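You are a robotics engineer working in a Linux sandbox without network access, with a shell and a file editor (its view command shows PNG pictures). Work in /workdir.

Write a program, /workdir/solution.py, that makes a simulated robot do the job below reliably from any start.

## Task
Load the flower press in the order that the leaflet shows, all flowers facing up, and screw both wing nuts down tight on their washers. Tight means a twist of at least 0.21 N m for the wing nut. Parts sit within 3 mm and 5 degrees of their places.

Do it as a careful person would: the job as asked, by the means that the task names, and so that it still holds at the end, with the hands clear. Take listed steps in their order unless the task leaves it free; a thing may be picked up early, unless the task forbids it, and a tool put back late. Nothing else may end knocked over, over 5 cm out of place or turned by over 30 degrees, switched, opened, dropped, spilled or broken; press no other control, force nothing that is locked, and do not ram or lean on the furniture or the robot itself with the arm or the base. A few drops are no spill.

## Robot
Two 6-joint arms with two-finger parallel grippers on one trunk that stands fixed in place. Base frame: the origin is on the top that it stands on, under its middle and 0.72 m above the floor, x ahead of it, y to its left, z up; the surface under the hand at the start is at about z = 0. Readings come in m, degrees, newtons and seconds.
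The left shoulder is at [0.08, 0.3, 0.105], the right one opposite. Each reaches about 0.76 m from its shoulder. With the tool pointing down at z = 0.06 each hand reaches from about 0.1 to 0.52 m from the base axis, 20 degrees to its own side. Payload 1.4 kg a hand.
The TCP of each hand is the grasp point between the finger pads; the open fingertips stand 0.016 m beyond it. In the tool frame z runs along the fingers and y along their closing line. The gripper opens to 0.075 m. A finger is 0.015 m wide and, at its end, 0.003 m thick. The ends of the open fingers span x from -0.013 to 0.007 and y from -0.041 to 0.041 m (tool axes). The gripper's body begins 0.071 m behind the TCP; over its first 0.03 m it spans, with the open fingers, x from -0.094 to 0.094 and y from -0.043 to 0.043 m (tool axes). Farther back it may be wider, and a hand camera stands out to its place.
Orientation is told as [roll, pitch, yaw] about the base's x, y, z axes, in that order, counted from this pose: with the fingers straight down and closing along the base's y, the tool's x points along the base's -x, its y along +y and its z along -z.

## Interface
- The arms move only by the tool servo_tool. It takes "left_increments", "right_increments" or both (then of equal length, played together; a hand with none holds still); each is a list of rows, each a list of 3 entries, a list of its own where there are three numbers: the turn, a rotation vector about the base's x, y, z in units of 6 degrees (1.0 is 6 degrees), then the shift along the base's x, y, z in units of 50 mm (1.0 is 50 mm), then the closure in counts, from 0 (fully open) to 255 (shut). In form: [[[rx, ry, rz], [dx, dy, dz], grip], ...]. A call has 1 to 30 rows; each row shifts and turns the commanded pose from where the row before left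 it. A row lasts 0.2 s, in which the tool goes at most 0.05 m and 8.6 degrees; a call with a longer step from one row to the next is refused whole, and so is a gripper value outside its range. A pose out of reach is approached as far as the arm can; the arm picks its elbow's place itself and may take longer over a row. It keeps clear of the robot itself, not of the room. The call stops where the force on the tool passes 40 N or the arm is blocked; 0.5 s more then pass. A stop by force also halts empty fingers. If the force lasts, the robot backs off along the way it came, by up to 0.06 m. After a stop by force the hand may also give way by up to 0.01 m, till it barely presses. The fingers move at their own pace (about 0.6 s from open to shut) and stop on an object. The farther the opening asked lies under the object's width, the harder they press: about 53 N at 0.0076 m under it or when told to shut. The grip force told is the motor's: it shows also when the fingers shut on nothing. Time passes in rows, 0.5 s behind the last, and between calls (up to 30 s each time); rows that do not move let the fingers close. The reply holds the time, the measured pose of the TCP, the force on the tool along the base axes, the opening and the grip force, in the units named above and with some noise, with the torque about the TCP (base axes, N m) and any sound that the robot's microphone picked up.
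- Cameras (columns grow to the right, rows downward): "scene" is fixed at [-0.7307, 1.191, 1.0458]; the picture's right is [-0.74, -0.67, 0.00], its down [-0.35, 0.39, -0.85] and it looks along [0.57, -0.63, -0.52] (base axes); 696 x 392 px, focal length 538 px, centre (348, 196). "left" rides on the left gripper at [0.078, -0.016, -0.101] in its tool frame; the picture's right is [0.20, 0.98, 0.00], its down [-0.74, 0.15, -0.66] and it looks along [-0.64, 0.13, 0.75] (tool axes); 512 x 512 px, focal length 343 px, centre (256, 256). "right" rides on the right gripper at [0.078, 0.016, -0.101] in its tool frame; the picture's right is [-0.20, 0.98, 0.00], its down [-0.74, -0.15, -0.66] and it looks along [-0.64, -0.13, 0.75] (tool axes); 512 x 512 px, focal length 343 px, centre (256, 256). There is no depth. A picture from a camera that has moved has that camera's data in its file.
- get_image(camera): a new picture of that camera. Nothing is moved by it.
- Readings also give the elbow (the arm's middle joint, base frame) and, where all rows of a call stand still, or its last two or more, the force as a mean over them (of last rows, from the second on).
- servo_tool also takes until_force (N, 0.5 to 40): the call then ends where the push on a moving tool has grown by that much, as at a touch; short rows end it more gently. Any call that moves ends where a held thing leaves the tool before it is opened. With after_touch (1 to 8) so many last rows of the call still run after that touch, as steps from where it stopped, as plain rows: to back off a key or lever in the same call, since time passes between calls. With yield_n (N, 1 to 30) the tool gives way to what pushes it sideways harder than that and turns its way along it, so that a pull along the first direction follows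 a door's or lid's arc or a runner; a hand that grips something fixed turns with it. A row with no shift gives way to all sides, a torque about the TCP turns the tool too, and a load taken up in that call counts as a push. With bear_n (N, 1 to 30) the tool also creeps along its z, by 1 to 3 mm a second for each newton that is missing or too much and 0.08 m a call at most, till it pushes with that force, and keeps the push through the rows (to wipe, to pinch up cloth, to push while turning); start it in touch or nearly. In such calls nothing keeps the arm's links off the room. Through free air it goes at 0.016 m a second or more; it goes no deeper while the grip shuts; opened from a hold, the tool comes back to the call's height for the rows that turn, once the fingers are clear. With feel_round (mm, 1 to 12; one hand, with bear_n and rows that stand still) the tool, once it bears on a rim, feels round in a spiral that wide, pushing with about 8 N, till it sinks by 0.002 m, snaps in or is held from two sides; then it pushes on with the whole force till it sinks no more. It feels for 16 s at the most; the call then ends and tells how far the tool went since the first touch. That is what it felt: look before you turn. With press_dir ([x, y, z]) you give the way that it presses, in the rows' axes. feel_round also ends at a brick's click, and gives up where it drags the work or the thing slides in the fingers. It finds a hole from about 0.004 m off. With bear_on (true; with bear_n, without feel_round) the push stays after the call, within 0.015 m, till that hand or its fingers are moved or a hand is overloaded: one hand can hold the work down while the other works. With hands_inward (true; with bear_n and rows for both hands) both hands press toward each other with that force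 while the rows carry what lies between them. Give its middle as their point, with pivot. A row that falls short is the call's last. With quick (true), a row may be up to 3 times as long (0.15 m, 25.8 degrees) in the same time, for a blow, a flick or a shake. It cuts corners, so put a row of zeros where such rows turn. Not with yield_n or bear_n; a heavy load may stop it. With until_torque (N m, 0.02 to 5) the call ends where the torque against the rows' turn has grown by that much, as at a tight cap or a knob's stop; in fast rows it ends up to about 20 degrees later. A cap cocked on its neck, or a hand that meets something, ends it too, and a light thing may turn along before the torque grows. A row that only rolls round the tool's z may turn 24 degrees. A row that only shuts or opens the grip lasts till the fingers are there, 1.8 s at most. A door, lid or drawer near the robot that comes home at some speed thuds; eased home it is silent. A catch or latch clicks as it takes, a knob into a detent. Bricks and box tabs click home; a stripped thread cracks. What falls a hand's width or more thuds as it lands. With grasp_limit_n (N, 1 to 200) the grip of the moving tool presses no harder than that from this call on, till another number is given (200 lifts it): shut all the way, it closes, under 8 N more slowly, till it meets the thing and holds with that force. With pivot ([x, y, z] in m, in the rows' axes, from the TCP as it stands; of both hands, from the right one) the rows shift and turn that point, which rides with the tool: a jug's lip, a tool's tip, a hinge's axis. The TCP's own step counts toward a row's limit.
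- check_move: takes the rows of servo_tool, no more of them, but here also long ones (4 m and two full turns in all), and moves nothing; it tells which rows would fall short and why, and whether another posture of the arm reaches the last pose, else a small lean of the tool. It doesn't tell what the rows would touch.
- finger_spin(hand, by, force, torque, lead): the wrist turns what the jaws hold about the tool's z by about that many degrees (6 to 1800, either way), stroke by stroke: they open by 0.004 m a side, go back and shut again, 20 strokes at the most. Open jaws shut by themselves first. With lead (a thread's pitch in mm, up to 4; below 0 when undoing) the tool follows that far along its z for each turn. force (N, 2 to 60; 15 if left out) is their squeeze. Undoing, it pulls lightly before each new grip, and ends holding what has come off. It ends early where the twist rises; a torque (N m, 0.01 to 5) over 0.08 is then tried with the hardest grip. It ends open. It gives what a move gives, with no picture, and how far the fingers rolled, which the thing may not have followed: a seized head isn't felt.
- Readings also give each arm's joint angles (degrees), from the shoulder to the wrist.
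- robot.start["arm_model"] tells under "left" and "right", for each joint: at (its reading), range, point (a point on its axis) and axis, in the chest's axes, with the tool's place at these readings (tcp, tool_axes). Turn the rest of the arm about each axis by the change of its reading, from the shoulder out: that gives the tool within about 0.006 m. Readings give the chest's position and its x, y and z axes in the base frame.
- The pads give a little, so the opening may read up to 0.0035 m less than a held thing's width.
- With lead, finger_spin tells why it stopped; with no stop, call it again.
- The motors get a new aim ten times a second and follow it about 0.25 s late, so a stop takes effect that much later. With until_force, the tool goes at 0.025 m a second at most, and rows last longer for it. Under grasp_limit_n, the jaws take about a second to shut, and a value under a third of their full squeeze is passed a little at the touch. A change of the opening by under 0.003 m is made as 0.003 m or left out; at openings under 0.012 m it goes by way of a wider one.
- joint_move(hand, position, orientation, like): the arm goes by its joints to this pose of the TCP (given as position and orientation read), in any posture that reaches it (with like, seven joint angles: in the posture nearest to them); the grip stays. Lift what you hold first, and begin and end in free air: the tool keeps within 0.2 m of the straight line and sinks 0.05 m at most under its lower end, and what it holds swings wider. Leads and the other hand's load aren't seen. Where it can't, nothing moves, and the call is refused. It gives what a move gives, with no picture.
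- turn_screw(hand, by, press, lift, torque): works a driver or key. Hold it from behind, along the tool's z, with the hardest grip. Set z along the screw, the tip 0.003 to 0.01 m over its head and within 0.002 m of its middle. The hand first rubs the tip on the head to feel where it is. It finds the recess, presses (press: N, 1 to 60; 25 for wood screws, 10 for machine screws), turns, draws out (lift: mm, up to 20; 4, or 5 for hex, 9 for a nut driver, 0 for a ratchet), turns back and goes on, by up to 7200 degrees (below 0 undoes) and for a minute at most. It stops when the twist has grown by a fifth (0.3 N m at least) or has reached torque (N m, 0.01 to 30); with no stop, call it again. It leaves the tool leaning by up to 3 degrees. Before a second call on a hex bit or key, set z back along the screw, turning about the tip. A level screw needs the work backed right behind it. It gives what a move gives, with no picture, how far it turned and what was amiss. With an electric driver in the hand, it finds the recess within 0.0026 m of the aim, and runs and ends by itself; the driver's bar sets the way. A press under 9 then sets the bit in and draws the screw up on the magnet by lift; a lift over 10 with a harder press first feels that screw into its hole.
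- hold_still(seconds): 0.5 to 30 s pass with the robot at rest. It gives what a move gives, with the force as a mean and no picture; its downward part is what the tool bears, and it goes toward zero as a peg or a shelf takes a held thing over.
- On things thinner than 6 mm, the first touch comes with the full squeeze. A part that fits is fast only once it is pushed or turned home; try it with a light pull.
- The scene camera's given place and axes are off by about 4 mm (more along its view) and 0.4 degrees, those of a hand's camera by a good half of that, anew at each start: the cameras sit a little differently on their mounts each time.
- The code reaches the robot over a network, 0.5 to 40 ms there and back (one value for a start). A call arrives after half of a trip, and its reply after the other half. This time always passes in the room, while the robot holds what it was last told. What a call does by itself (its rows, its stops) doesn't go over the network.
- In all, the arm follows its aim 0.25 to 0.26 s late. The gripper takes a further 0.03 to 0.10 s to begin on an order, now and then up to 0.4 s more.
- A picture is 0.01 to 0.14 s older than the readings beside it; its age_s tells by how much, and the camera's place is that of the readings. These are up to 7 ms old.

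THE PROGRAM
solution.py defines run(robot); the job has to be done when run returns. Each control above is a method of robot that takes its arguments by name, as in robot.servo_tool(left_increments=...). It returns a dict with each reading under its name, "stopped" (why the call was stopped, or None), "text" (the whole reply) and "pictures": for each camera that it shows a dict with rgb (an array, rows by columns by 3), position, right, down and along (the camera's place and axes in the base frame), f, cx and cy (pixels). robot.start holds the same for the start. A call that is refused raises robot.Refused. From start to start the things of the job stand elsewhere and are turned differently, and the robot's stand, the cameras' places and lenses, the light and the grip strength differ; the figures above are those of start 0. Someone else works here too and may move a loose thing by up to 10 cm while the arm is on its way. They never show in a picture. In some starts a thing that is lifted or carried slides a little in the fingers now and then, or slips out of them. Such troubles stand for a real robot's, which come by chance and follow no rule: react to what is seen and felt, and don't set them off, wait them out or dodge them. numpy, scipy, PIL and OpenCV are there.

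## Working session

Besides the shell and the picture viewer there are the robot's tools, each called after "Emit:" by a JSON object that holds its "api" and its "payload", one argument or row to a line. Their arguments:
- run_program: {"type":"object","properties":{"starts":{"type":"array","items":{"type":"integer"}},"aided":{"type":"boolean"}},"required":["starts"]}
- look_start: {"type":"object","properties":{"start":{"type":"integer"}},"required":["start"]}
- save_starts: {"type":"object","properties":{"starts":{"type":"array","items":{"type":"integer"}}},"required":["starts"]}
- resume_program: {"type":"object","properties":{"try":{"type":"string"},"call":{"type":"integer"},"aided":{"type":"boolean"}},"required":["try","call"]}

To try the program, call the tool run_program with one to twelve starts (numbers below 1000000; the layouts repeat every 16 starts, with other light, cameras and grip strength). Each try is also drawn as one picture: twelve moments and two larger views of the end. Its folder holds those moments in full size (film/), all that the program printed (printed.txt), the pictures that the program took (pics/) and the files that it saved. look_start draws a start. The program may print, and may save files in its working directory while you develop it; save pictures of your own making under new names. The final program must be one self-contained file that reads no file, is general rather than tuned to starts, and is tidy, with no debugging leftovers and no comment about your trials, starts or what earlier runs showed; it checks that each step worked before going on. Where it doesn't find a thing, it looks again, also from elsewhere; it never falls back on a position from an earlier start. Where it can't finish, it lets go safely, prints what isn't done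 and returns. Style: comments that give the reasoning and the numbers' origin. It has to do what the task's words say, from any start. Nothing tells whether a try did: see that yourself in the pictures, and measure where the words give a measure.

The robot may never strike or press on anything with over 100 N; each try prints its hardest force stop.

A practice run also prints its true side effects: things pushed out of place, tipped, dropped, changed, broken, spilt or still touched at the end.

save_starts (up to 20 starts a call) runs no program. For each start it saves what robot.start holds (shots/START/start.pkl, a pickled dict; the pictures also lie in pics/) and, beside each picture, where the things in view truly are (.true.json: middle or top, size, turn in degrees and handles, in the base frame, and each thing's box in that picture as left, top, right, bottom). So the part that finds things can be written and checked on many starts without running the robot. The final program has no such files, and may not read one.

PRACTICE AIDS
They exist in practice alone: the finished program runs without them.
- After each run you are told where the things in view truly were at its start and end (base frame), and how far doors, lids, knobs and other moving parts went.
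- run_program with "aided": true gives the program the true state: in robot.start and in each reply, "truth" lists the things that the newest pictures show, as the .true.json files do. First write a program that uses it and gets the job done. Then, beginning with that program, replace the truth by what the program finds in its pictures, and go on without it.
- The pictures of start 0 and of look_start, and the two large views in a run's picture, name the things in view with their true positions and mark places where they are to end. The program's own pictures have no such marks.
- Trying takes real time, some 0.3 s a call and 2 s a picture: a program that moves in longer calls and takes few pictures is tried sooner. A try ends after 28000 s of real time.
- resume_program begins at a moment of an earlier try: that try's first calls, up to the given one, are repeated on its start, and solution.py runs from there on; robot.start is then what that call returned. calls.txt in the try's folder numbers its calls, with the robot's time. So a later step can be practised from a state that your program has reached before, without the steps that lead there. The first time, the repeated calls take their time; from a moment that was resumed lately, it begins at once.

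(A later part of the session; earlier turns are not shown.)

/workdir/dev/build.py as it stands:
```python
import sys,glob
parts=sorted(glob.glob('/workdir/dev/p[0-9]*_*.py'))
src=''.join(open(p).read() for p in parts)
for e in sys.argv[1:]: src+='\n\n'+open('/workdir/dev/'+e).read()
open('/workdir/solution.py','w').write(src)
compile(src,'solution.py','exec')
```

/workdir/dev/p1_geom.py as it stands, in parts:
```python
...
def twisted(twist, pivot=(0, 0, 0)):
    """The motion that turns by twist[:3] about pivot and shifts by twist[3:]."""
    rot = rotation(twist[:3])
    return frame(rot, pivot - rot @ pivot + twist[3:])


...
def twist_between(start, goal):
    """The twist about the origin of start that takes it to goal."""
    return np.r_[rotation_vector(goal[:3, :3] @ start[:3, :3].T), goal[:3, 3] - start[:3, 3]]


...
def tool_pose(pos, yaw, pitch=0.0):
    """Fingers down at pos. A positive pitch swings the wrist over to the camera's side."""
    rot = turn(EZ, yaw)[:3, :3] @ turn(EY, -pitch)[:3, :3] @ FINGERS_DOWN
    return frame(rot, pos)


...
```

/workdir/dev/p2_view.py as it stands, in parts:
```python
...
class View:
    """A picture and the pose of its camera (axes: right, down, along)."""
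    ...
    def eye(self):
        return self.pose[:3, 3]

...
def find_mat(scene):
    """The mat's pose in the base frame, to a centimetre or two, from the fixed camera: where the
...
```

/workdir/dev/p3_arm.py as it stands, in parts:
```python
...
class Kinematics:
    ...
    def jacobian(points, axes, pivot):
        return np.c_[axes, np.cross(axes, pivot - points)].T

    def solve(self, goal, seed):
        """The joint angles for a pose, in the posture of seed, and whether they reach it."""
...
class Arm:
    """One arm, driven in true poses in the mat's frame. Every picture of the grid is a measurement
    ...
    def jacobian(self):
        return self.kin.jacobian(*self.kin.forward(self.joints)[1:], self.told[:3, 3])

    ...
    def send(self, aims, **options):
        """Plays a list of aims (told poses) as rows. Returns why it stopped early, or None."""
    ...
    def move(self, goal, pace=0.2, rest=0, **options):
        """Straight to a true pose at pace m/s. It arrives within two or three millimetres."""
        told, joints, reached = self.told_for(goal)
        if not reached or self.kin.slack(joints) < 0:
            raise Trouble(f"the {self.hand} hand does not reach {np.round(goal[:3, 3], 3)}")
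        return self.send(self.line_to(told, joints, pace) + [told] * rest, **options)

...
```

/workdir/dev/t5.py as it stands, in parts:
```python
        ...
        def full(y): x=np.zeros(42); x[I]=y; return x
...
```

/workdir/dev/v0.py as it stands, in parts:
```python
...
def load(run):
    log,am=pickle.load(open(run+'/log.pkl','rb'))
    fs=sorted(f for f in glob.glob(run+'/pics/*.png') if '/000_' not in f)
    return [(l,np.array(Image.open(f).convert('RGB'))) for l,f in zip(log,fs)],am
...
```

Emit:
{"api": "run_program", "payload": {
  "starts": [8]
}}

```text
start 8: the program ran to its end; ended at 124 s after 129 calls; force stops 0; side effects: none; picture: runs/005_start8/film.png
truly, at the start (base frame, m): corrugated card pad middle [0.275, 0.195, 0.017], turned 0.0 degrees; flower blotter middle [0.275, -0.177, 0.016], turned 0.0 degrees; corrugated card pad middle [0.275, 0.277, 0.017], turned 0.0 degrees; flower blotter middle [0.275, -0.259, 0.016], turned 0.0 degrees; corrugated card pad middle [0.275, 0.359, 0.017], turned 0.0 degrees; flower blotter middle [0.275, -0.095, 0.016], turned 0.0 degrees; corrugated card pad middle [0.275, 0.441, 0.017], turned 0.0 degrees; flower press lid middle [0.275, -0.34, 0.02], turned 0.0 degrees; flower press base middle [0.275, 0.05, 0.033], turned -90.0 degrees; project board middle [0.275, 0.05, 0.008], turned -90.0 degrees; leaflet middle [0.513, 0.103, 0.273], turned -90.0 degrees; filled resin mould middle [0.7, 0.33, 0.146], turned 90.0 degrees; yellow t-shirt middle [0.14, 0.64, 0.032], its own corners (two of the hem, then the upper outer ends) [[0.144, 0.561, 0.001], [0.141, 0.633, 0.001], [0.244, 0.679, 0.001], [0.065, 0.579, 0.001]], the middle of its top edge [0.165, 0.734,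 0.002], 21% lying open; round gift tag middle [0.715, -0.332, 0.154], turned 90.0 degrees; dish of teal paint middle [0.71, 0.44, 0.148], turned 90.0 degrees
truly, at the end (base frame, m): corrugated card pad middle [0.275, 0.195, 0.017], turned 0.0 degrees; flower blotter middle [0.275, -0.177, 0.016], turned 0.0 degrees; corrugated card pad middle [0.275, 0.277, 0.017], turned 0.0 degrees; flower blotter middle [0.275, -0.259, 0.016], turned 0.0 degrees; corrugated card pad middle [0.275, 0.359, 0.017], turned 0.0 degrees; flower blotter middle [0.275, -0.095, 0.016], turned 0.0 degrees; corrugated card pad middle [0.275, 0.441, 0.017], turned 0.0 degrees; flower press lid middle [0.275, -0.34, 0.02], turned 0.0 degrees; washer middle [0.19, 0.025, 0.017], turned -90.0 degrees; washer middle [0.19, -0.025, 0.017], turned -90.0 degrees; wing nut middle [0.117, -0.044, 0.005], turned 38.0 degrees; wing nut middle [0.079, 0.08, 0.005], turned 93.0 degrees; flower press base middle [0.275, 0.05, 0.033], turned -90.0 degrees; project board middle [0.275, 0.05, 0.008], turned -90.0 degrees; leaflet middle [0.513, 0.103, 0.273], turned -90.0 degrees; round gift tag middle [0.715, -0.332, 0.154], turned 90.0 degrees
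left  True [ -0.81   4.51   6.63   6.99 -13.82   7.46]
left  True [-0.07  0.08  0.06 -4.87  2.87 -0.62]
left  True [ 0.11  0.02  0.11  0.92 -1.05  1.38]
left  True [-0.23  0.2   0.01 -0.31 -0.32 -1.18]
left  True [-0.05  0.3  -0.13 -0.37  0.61  0.74]
left  True [-0.05 -0.01  0.25  1.54  0.59 -0.55]
[4.5  4.08 0.67 0.95 1.04 1.46 0.55] [ 0.05  0.03  0.22 -0.02  0.37  0.26]
left  True [ 0.16  0.07  0.02 -1.35 -0.64  0.48]
   true [-0.08 -0.11  0.3   1.22  0.21 -0.67]
[2.99 0.97 1.52 0.64 1.59 0.37 0.16] [ 0.01  0.06 -0.07 -0.05  0.01  0.09]
left  True [ 0.03 -0.12 -0.06 -0.28 -0.47 -0.24]
   true [ 0.06  0.12  0.1  -0.07  0.38 -0.92]
[3.26 2.81 2.9  0.82 0.29 1.02 1.08] [-0.05 -0.05 -0.03  0.22 -0.8   0.68]
left  True [-0.    0.15 -0.18  0.69 -0.09  0.19]
   true [-0.02 -0.24  0.2   0.1  -0.87 -0.31]
[1.53 1.22 0.64 1.13 0.94 0.28 0.39] [ 0.01 -0.04 -0.05 -0.25  0.01 -0.28]
left  True [ 0.12  0.06  0.01 -0.28  0.01  0.01]
   true [-0.05 -0.13  0.02 -0.07 -0.5  -0.91]
[2.82 1.95 0.82 1.09 0.93 0.48 0.3 ] [ 0.   -0.   -0.02 -0.19 -0.19  0.13]
left  True [-0.09  0.04 -0.08  0.35  0.34  0.33]
   true [ 0.15 -0.07  0.13 -0.34 -0.35 -0.73]
[1.56 0.49 0.96 1.16 0.72 1.69 1.38] [-0.12 -0.09  0.03  0.84 -0.62  0.88]
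left  True [-0.05 -0.11  0.15  0.13  0.21 -0.25]
   true [-0.08 -0.07 -0.06  0.18 -0.75  0.37]
[3.79 1.3  1.07 0.84 0.85 0.32 1.41] [ 0.04  0.09 -0.03  0.6   1.16 -0.51]
left  True [ 0.05 -0.12  0.04 -0.23 -0.4  -0.51]
   true [ 0.03  0.15  0.05  0.58  1.14 -0.68]
[2.76 1.36 1.37 0.9  1.88 0.23 0.17] [ 0.06 -0.02 -0.01  0.07  0.07 -0.12]
left  True [-0.09  0.   -0.06 -0.22 -0.09  0.25]
   true [ 0.15 -0.08  0.15 -0.02  0.13 -1.22]
right  True [-1.26 -2.51 -1.68 -4.11 -3.01 -8.15]
right  True [-0.1  -0.1  -0.08 -3.38 -1.18 -1.5 ]
right  True [-0.06  0.05  0.03  0.27 -0.11  0.28]
right  True [ 0.01 -0.04 -0.02 -0.18 -0.11 -0.04]
right  True [ 0.51 -0.45 -0.04 -1.37 -3.13  0.15]
right  True [-0.1  -0.72 -0.28 -1.54  0.35 -1.22]
left  True [-0.09  0.04 -0.1   0.07  0.16  0.26]
right fingers True [0.23 0.01 0.14 1.22 1.02 0.02]
left  True [ 0.19  0.06 -0.07  0.45  0.    0.41]
right fingers True [ 0.06 -0.08 -0.01 -0.32 -0.15 -0.13]
left  True [ 0.22  0.09  0.01  0.73 -0.76  0.53]
right fingers True [-0.02  0.05  0.03  0.21  0.12  0.01]
left  True [ 0.14 -0.02 -0.06 -0.28 -0.38 -0.49]
right fingers True [-0.05 -0.01  0.01 -0.    0.08  0.05]
right fingers True [ 0.06 -0.04 -0.03 -0.18 -0.23 -0.08]
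left shut True [ 0.07 -0.04 -0.03 -0.08 -0.29 -0.1 ]
```

```bash
cd /workdir/dev; cat > e2.py <<'EOF'
import pickle
def run(robot):
    mat=find_mat(View(robot.start['pictures']['scene']))
    L=Arm(robot,'left',mat)
    L.move(tool_pose((0,.02,.10),-90),rest=3)
    T0=L.aim; J=L.jacobian(); log=[]
    def rec(tag): log.append((tag,twist_between(T0,L.aim),twist_between(T0,L.told),L.reply['time_s'],L.force))
    def to(x,tag,n=1):
        L.send([twisted(np.array(x,float),T0[:3,3])@T0]*n); rec(tag)
    for i in range(3): to(np.zeros(6),'still')
    seq=np.r_[np.arange(1,7),np.arange(5,-7,-1),np.arange(-5,1)]
    for k in (3,4,5):
        for s in seq: to(np.eye(6)[k]*s*.0006,'ax%d'%k)
    for s in seq: to(np.eye(6)[2]*s*np.radians(.25),'yaw')
    # dither
    rng=np.random.default_rng(1)
    for amp in (0,1,1.5,2.5):
      for rep in range(5):
        x=np.r_[rng.normal(size=3)*.005,rng.normal(size=3)*.002]
        b=J@(np.radians([0.12,0.25,0.25,0.35,0.25,0.6])*[1,1,1,1,1,1])*amp
        seqd=[x+b*a for a in (1,1,-.8,-.8,.55,.55,-.3,-.3,0,0)]
        L.send([twisted(s,T0[:3,3])@T0 for s in seqd]); rec('dither%.1f'%amp)
    pickle.dump((log,J),open('log.pkl','wb'))
EOF
python3 build.py e2.py; cd ../runs/005_start8; python3 -c "
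from PIL import Image
import glob
f=sorted(glob.glob('pics/*_right.png'))[-5:]+sorted(glob.glob('pics/*_left.png'))[-1:]
im=Image.new('RGB',(1536,1024))
for i,x in enumerate(f): im.paste(Image.open(x),(512*(i%3),512*(i//3)))
im.save('/tmp/a.png')"
```

```text
(no output)
```

Emit:
{"api": "run_program", "payload": {
  "starts": [8]
}}

```text
start 8: the program ran to its end; ended at 125 s after 120 calls; force stops 0; side effects: none; picture: runs/006_start8/film.png
truly, at the start (base frame, m): corrugated card pad middle [0.275, 0.195, 0.017], turned 0.0 degrees; flower blotter middle [0.275, -0.177, 0.016], turned 0.0 degrees; corrugated card pad middle [0.275, 0.277, 0.017], turned 0.0 degrees; flower blotter middle [0.275, -0.259, 0.016], turned 0.0 degrees; corrugated card pad middle [0.275, 0.359, 0.017], turned 0.0 degrees; flower blotter middle [0.275, -0.095, 0.016], turned 0.0 degrees; corrugated card pad middle [0.275, 0.441, 0.017], turned 0.0 degrees; flower press lid middle [0.275, -0.34, 0.02], turned 0.0 degrees; flower press base middle [0.275, 0.05, 0.033], turned -90.0 degrees; project board middle [0.275, 0.05, 0.008], turned -90.0 degrees; leaflet middle [0.513, 0.103, 0.273], turned -90.0 degrees; filled resin mould middle [0.7, 0.33, 0.146], turned 90.0 degrees; yellow t-shirt middle [0.14, 0.64, 0.032], its own corners (two of the hem, then the upper outer ends) [[0.144, 0.561, 0.001], [0.141, 0.633, 0.001], [0.244, 0.679, 0.001], [0.065, 0.579, 0.001]], the middle of its top edge [0.165, 0.734, 0.002], 21% lying open; round gift tag middle [0.715, -0.332, 0.154], turned 90.0 degrees; dish of teal paint middle [0.71, 0.44, 0.148], turned 90.0 degrees
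truly, at the end (base frame, m): corrugated card pad middle [0.275, 0.195, 0.017], turned 0.0 degrees; flower blotter middle [0.275, -0.177, 0.016], turned 0.0 degrees; corrugated card pad middle [0.275, 0.277, 0.017], turned 0.0 degrees; flower blotter middle [0.275, -0.259, 0.016], turned 0.0 degrees; corrugated card pad middle [0.275, 0.359, 0.017], turned 0.0 degrees; flower blotter middle [0.275, -0.095, 0.016], turned 0.0 degrees; corrugated card pad middle [0.275, 0.441, 0.017], turned 0.0 degrees; flower press lid middle [0.275, -0.34, 0.02], turned 0.0 degrees; flower press base middle [0.275, 0.05, 0.033], turned -90.0 degrees; project board middle [0.275, 0.05, 0.008], turned -90.0 degrees; leaflet middle [0.513, 0.103, 0.273], turned -90.0 degrees; round gift tag middle [0.715, -0.332, 0.154], turned 90.0 degrees
```

View /tmp/a.png

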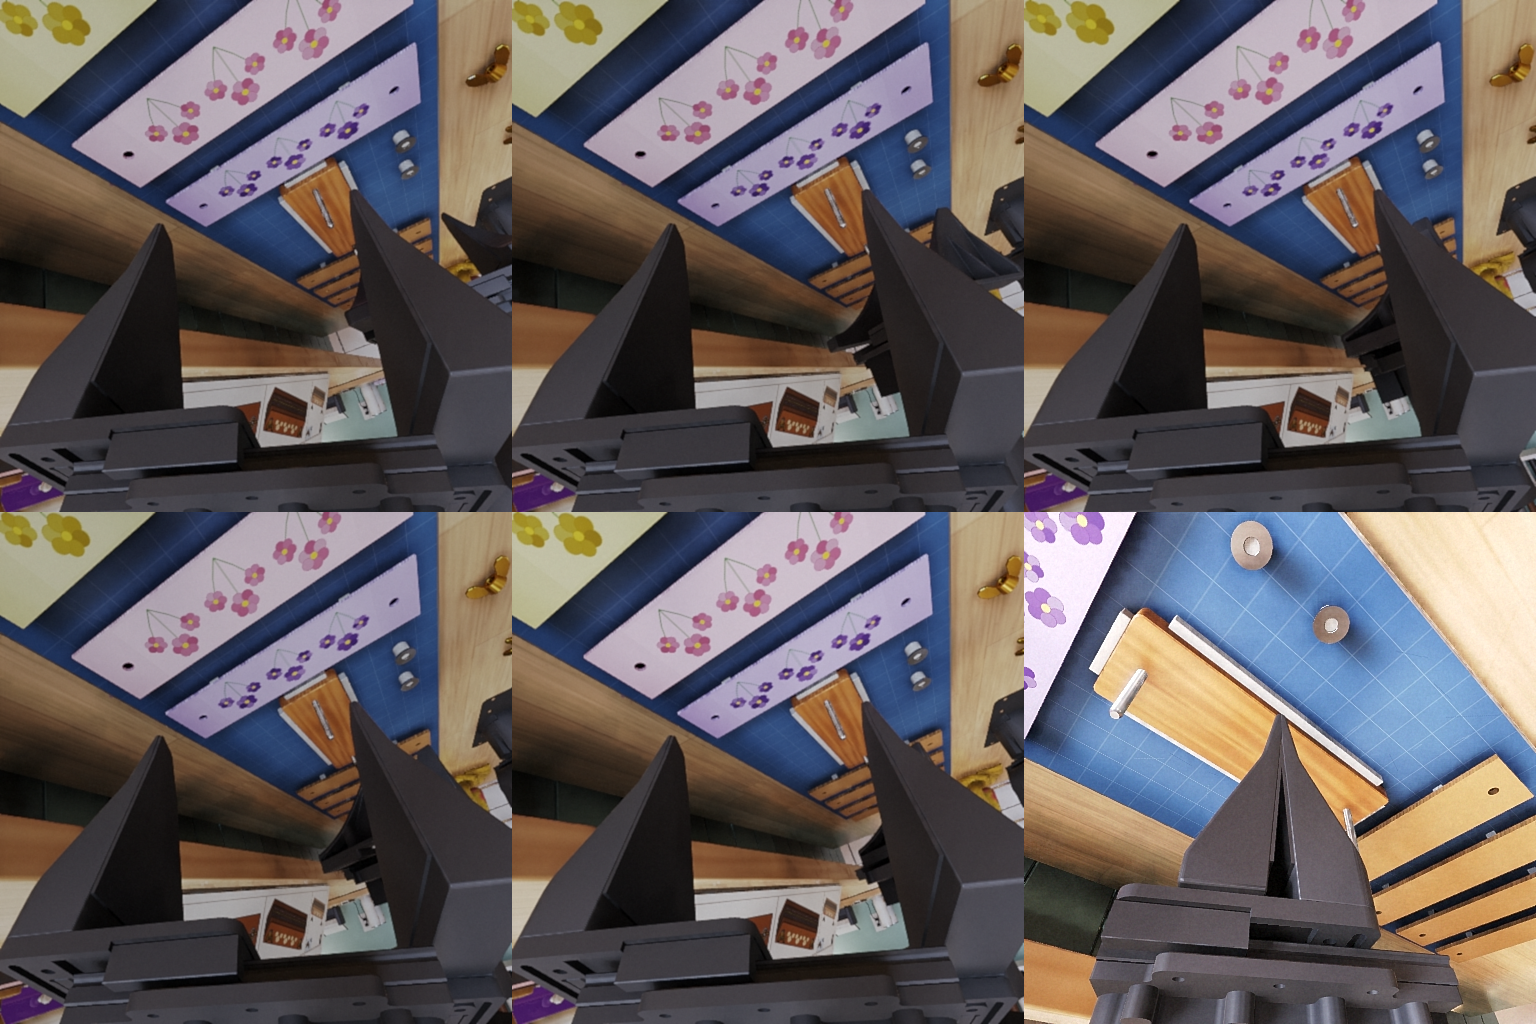

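```bash
cd /workdir/dev; cat > t11.py <<'EOF'
import pickle,numpy as np,cv2
np.set_printoptions(linewidth=200,suppress=True,precision=2)
log,J=pickle.load(open('../runs/006_start8/log.pkl','rb'))
A=np.array([np.linalg.solve(J,l[1]) for l in log]); B=np.array([np.linalg.solve(J,l[2]) for l in log])
a=np.array([l[1] for l in log]); b=np.array([l[2] for l in log])
im=np.full((1200,1500,3),255,np.uint8)
def plot(i,ca,cb,sc,nm):
    y0=60+i*120; cv2.line(im,(0,y0),(1500,y0),(220,220,220)); cv2.putText(im,nm,(2,y0-30),0,.5,(0,0,0))
    for c,col in((ca,(255,0,0)),(cb,(0,0,255))):
        P=np.c_[np.arange(len(c))*12+20,y0-c*sc].astype(np.int32); cv2.polylines(im,[P],False,col)
        for p in P: cv2.circle(im,tuple(int(x) for x in p),2,col,-1)
for i in range(6): plot(i,np.degrees(A[:,i]),np.degrees(B[:,i]),40,'j%d'%(i+1))
for i in range(3): plot(6+i,a[:,3+i]*1e3,b[:,3+i]*1e3,14,'xyz'[i])
plot(9,np.degrees(a[:,2]),np.degrees(b[:,2]),35,'yaw')
cv2.imwrite('/tmp/a.png',im)
for l in log[-20:]:
    e=l[2]-l[1]; print(l[0],np.degrees(e[:3]),e[3:]*1e3,np.degrees(np.linalg.solve(J,e)))
EOF
python3 t11.py
```

```text
dither0.0 [-0.07 -0.03 -0.79] [ 1.77 -0.08 -0.81] [-0.15  0.13  0.   -0.19 -0.02 -0.94]
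dither0.0 [-0.12 -0.25 -0.7 ] [ 1.17 -0.32  0.19] [ 0.01 -0.08  0.05 -0.2   0.13 -0.69]
dither0.0 [-0.06  0.06 -0.36] [ 1.56 -0.84  1.07] [-0.12  0.3  -0.66  0.35 -0.08 -0.48]
dither0.0 [ 0.15  0.18 -0.5 ] [ 0.91 -0.35 -1.23] [-0.06  0.38 -0.2   0.06 -0.05 -0.56]
dither0.0 [ 0.2   0.26 -0.45] [ 0.11  0.91 -0.85] [-0.1   0.13  0.06  0.14 -0.08 -0.54]
dither1.0 [-0.28  0.03 -0.09] [ 0.98 -0.76 -0.34] [-0.13  0.07 -0.06 -0.21 -0.19 -0.22]
dither1.0 [ 0.37  0.08 -0.25] [ 0.64  1.19 -0.85] [-0.1   0.2  -0.    0.16  0.16 -0.34]
dither1.0 [ 0.25 -0.12  0.03] [ 0.87  0.26 -0.6 ] [-0.02  0.2  -0.09  0.01  0.25  0.01]
dither1.0 [-0.04 -0.25 -0.19] [ 0.9  -0.73  0.49] [ 0.05  0.05 -0.19 -0.04  0.17 -0.14]
dither1.0 [-0.13  0.12 -0.36] [ 0.7  -0.87 -0.09] [-0.05  0.19 -0.26  0.04 -0.17 -0.41]
dither1.5 [ 0.31 -0.17 -0.12] [ 0.68  0.34 -1.28] [ 0.04  0.18  0.1  -0.14  0.32 -0.07]
dither1.5 [-0.04 -0.11 -0.03] [ 0.25  0.39 -0.22] [-0.04 -0.12  0.21 -0.18  0.06 -0.07]
dither1.5 [-0.14 -0.4  -0.27] [ 1.67 -0.37  0.25] [-0.04 -0.07  0.01 -0.29  0.24 -0.31]
dither1.5 [-0.04  0.14 -0.02] [ 1.97  0.4  -0.83] [-0.35  0.26 -0.16 -0.04 -0.13 -0.37]
dither1.5 [0.08 0.11 0.08] [ 0.76 -0.26 -1.15] [-0.1   0.3  -0.12 -0.05 -0.04 -0.02]
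dither2.5 [0.18 0.14 0.03] [ 0.28  0.52 -0.31] [-0.09  0.16 -0.12  0.18  0.   -0.06]
dither2.5 [0.27 0.1  0.11] [ 0.3  -0.26 -0.84] [ 0.02  0.37 -0.26  0.16  0.08  0.13]
dither2.5 [-0.04 -0.08 -0.15] [ 1.   -0.51 -0.29] [-0.04  0.14 -0.13 -0.08  0.04 -0.19]
dither2.5 [ 0.23  0.34 -0.3 ] [-0.43  1.42 -0.42] [-0.11  0.04  0.09  0.26 -0.13 -0.42]
dither2.5 [ 0.12  0.01 -0.19] [-0.48 -0.2   0.05] [ 0.13  0.04 -0.05  0.1   0.07 -0.06]
```

View /tmp/a.png

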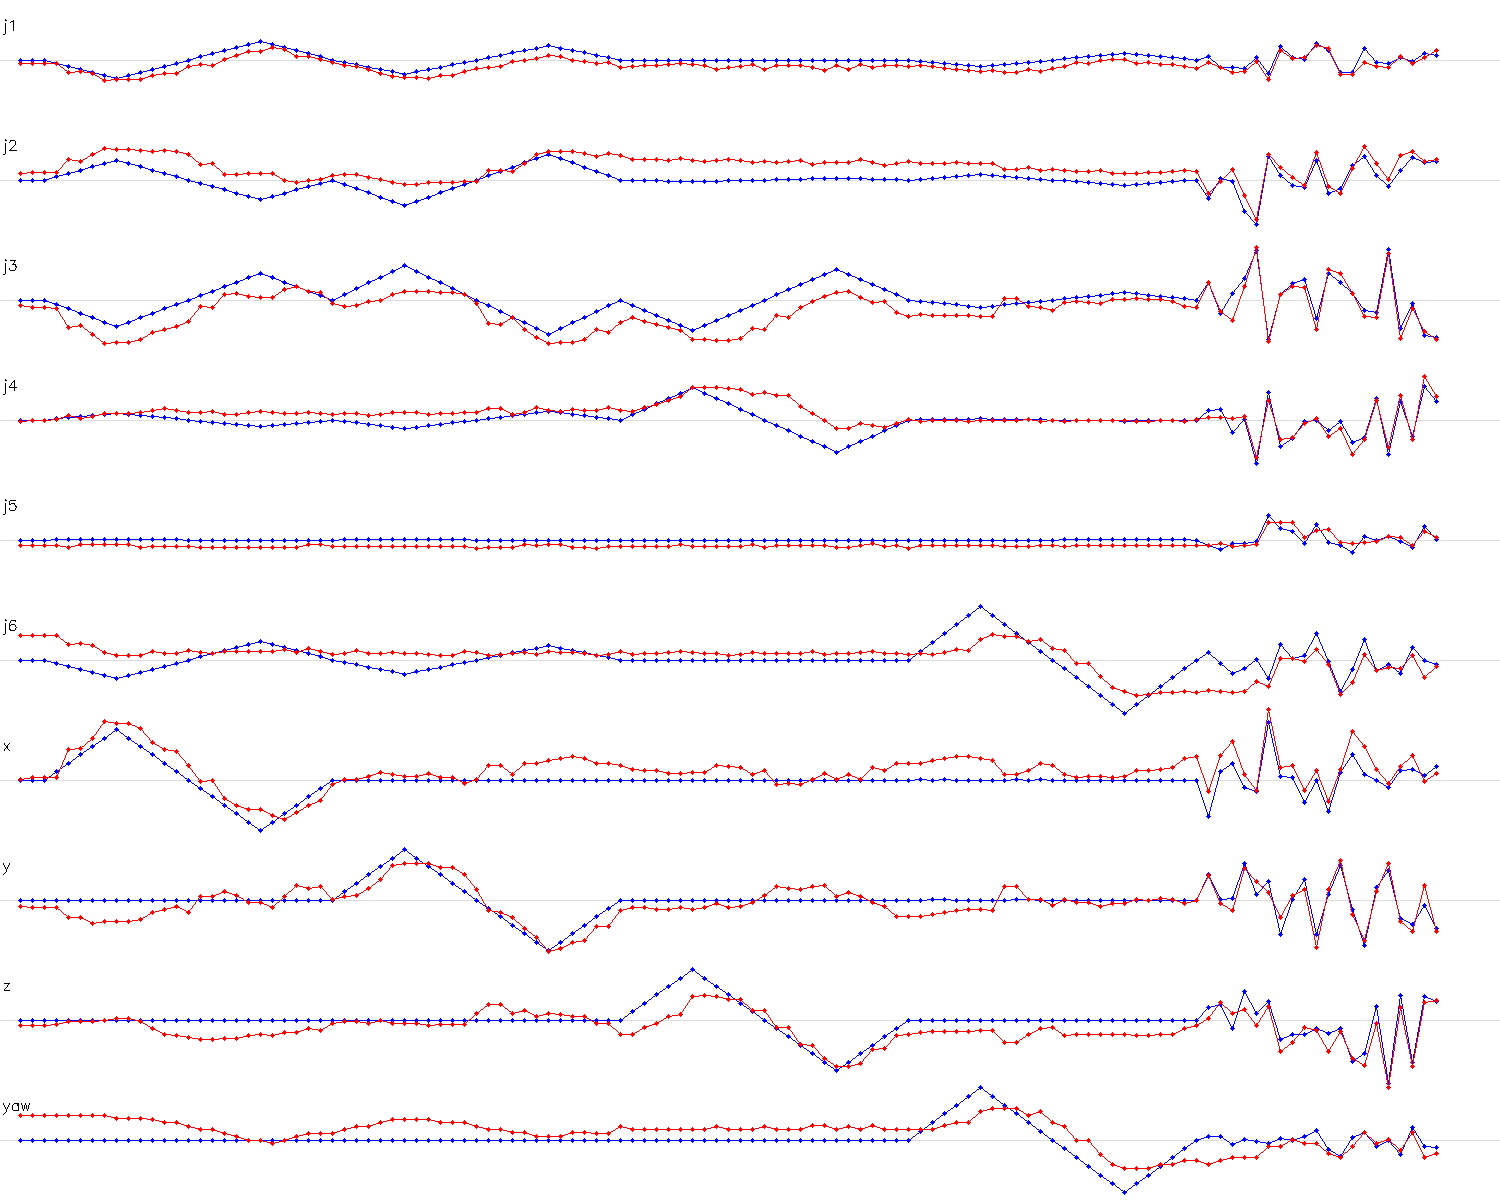

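```bash
cd /workdir; ls -la . dev runs; cat dev/build.py
```

```text
.:
total 64
drwxr-xr-x  7 agent agent  4096 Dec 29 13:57 .
drwxr-xr-x 22 root  root   4096 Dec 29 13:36 ..
drwxr-xr-x  2 agent agent  4096 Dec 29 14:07 dev
drwxr-xr-x  2 agent agent  4096 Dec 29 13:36 pics
drwxr-xr-x  9 agent agent  4096 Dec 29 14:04 runs
drwxr-xr-x 18 agent agent  4096 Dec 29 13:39 shots
-rw-r--r--  1 agent agent 31064 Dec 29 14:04 solution.py
drwxr-xr-x  3 agent agent  4096 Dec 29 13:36 start0

dev:
total 580
drwxr-xr-x 2 agent agent   4096 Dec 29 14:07 .
drwxr-xr-x 7 agent agent   4096 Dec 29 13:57 ..
-rw-r--r-- 1 agent agent    256 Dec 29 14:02 build.py
-rw-r--r-- 1 agent agent 483630 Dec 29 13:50 cal.pkl
-rw-r--r-- 1 agent agent   1655 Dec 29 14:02 e1.py
-rw-r--r-- 1 agent agent   1081 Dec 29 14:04 e2.py
-rw-r--r-- 1 agent agent   2519 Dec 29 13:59 p1_geom.py
-rw-r--r-- 1 agent agent  11997 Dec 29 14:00 p2_view.py
-rw-r--r-- 1 agent agent  15465 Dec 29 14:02 p3_arm.py
-rw-r--r-- 1 agent agent   1145 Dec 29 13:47 t1.py
-rw-r--r-- 1 agent agent    767 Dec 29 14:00 t10.py
-rw-r--r-- 1 agent agent   1044 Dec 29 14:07 t11.py
-rw-r--r-- 1 agent agent    819 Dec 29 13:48 t2.py
-rw-r--r-- 1 agent agent   2400 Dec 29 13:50 t3.py
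-rw-r--r-- 1 agent agent    460 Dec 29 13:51 t4.py
-rw-r--r-- 1 agent agent   1835 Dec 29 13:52 t5.py
-rw-r--r-- 1 agent agent   1841 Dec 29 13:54 t6.py
-rw-r--r-- 1 agent agent    684 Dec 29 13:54 t7.py
-rw-r--r-- 1 agent agent    723 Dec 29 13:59 t8.py
-rw-r--r-- 1 agent agent    710 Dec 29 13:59 t9.py
-rw-r--r-- 1 agent agent   1617 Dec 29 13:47 v0.py
-rw-r--r-- 1 agent agent   4041 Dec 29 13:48 v1.py

runs:
total 36
drwxr-xr-x 9 agent agent 4096 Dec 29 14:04 .
drwxr-xr-x 7 agent agent 4096 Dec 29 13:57 ..
drwxr-xr-x 3 agent agent 4096 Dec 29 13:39 002_start1
drwxr-xr-x 4 agent agent 4096 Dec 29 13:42 003_start2
drwxr-xr-x 4 agent agent 4096 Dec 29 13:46 004_start1
drwxr-xr-x 4 agent agent 4096 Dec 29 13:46 004_start24
drwxr-xr-x 4 agent agent 4096 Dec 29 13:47 004_start6
drwxr-xr-x 4 agent agent 4096 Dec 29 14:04 005_start8
drwxr-xr-x 4 agent agent 4096 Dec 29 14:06 006_start8
import sys,glob
parts=sorted(glob.glob('/workdir/dev/p[0-9]*_*.py'))
src=''.join(open(p).read() for p in parts)
for e in sys.argv[1:]: src+='\n\n'+open('/workdir/dev/'+e).read()
open('/workdir/solution.py','w').write(src)
compile(src,'solution.py','exec')
```

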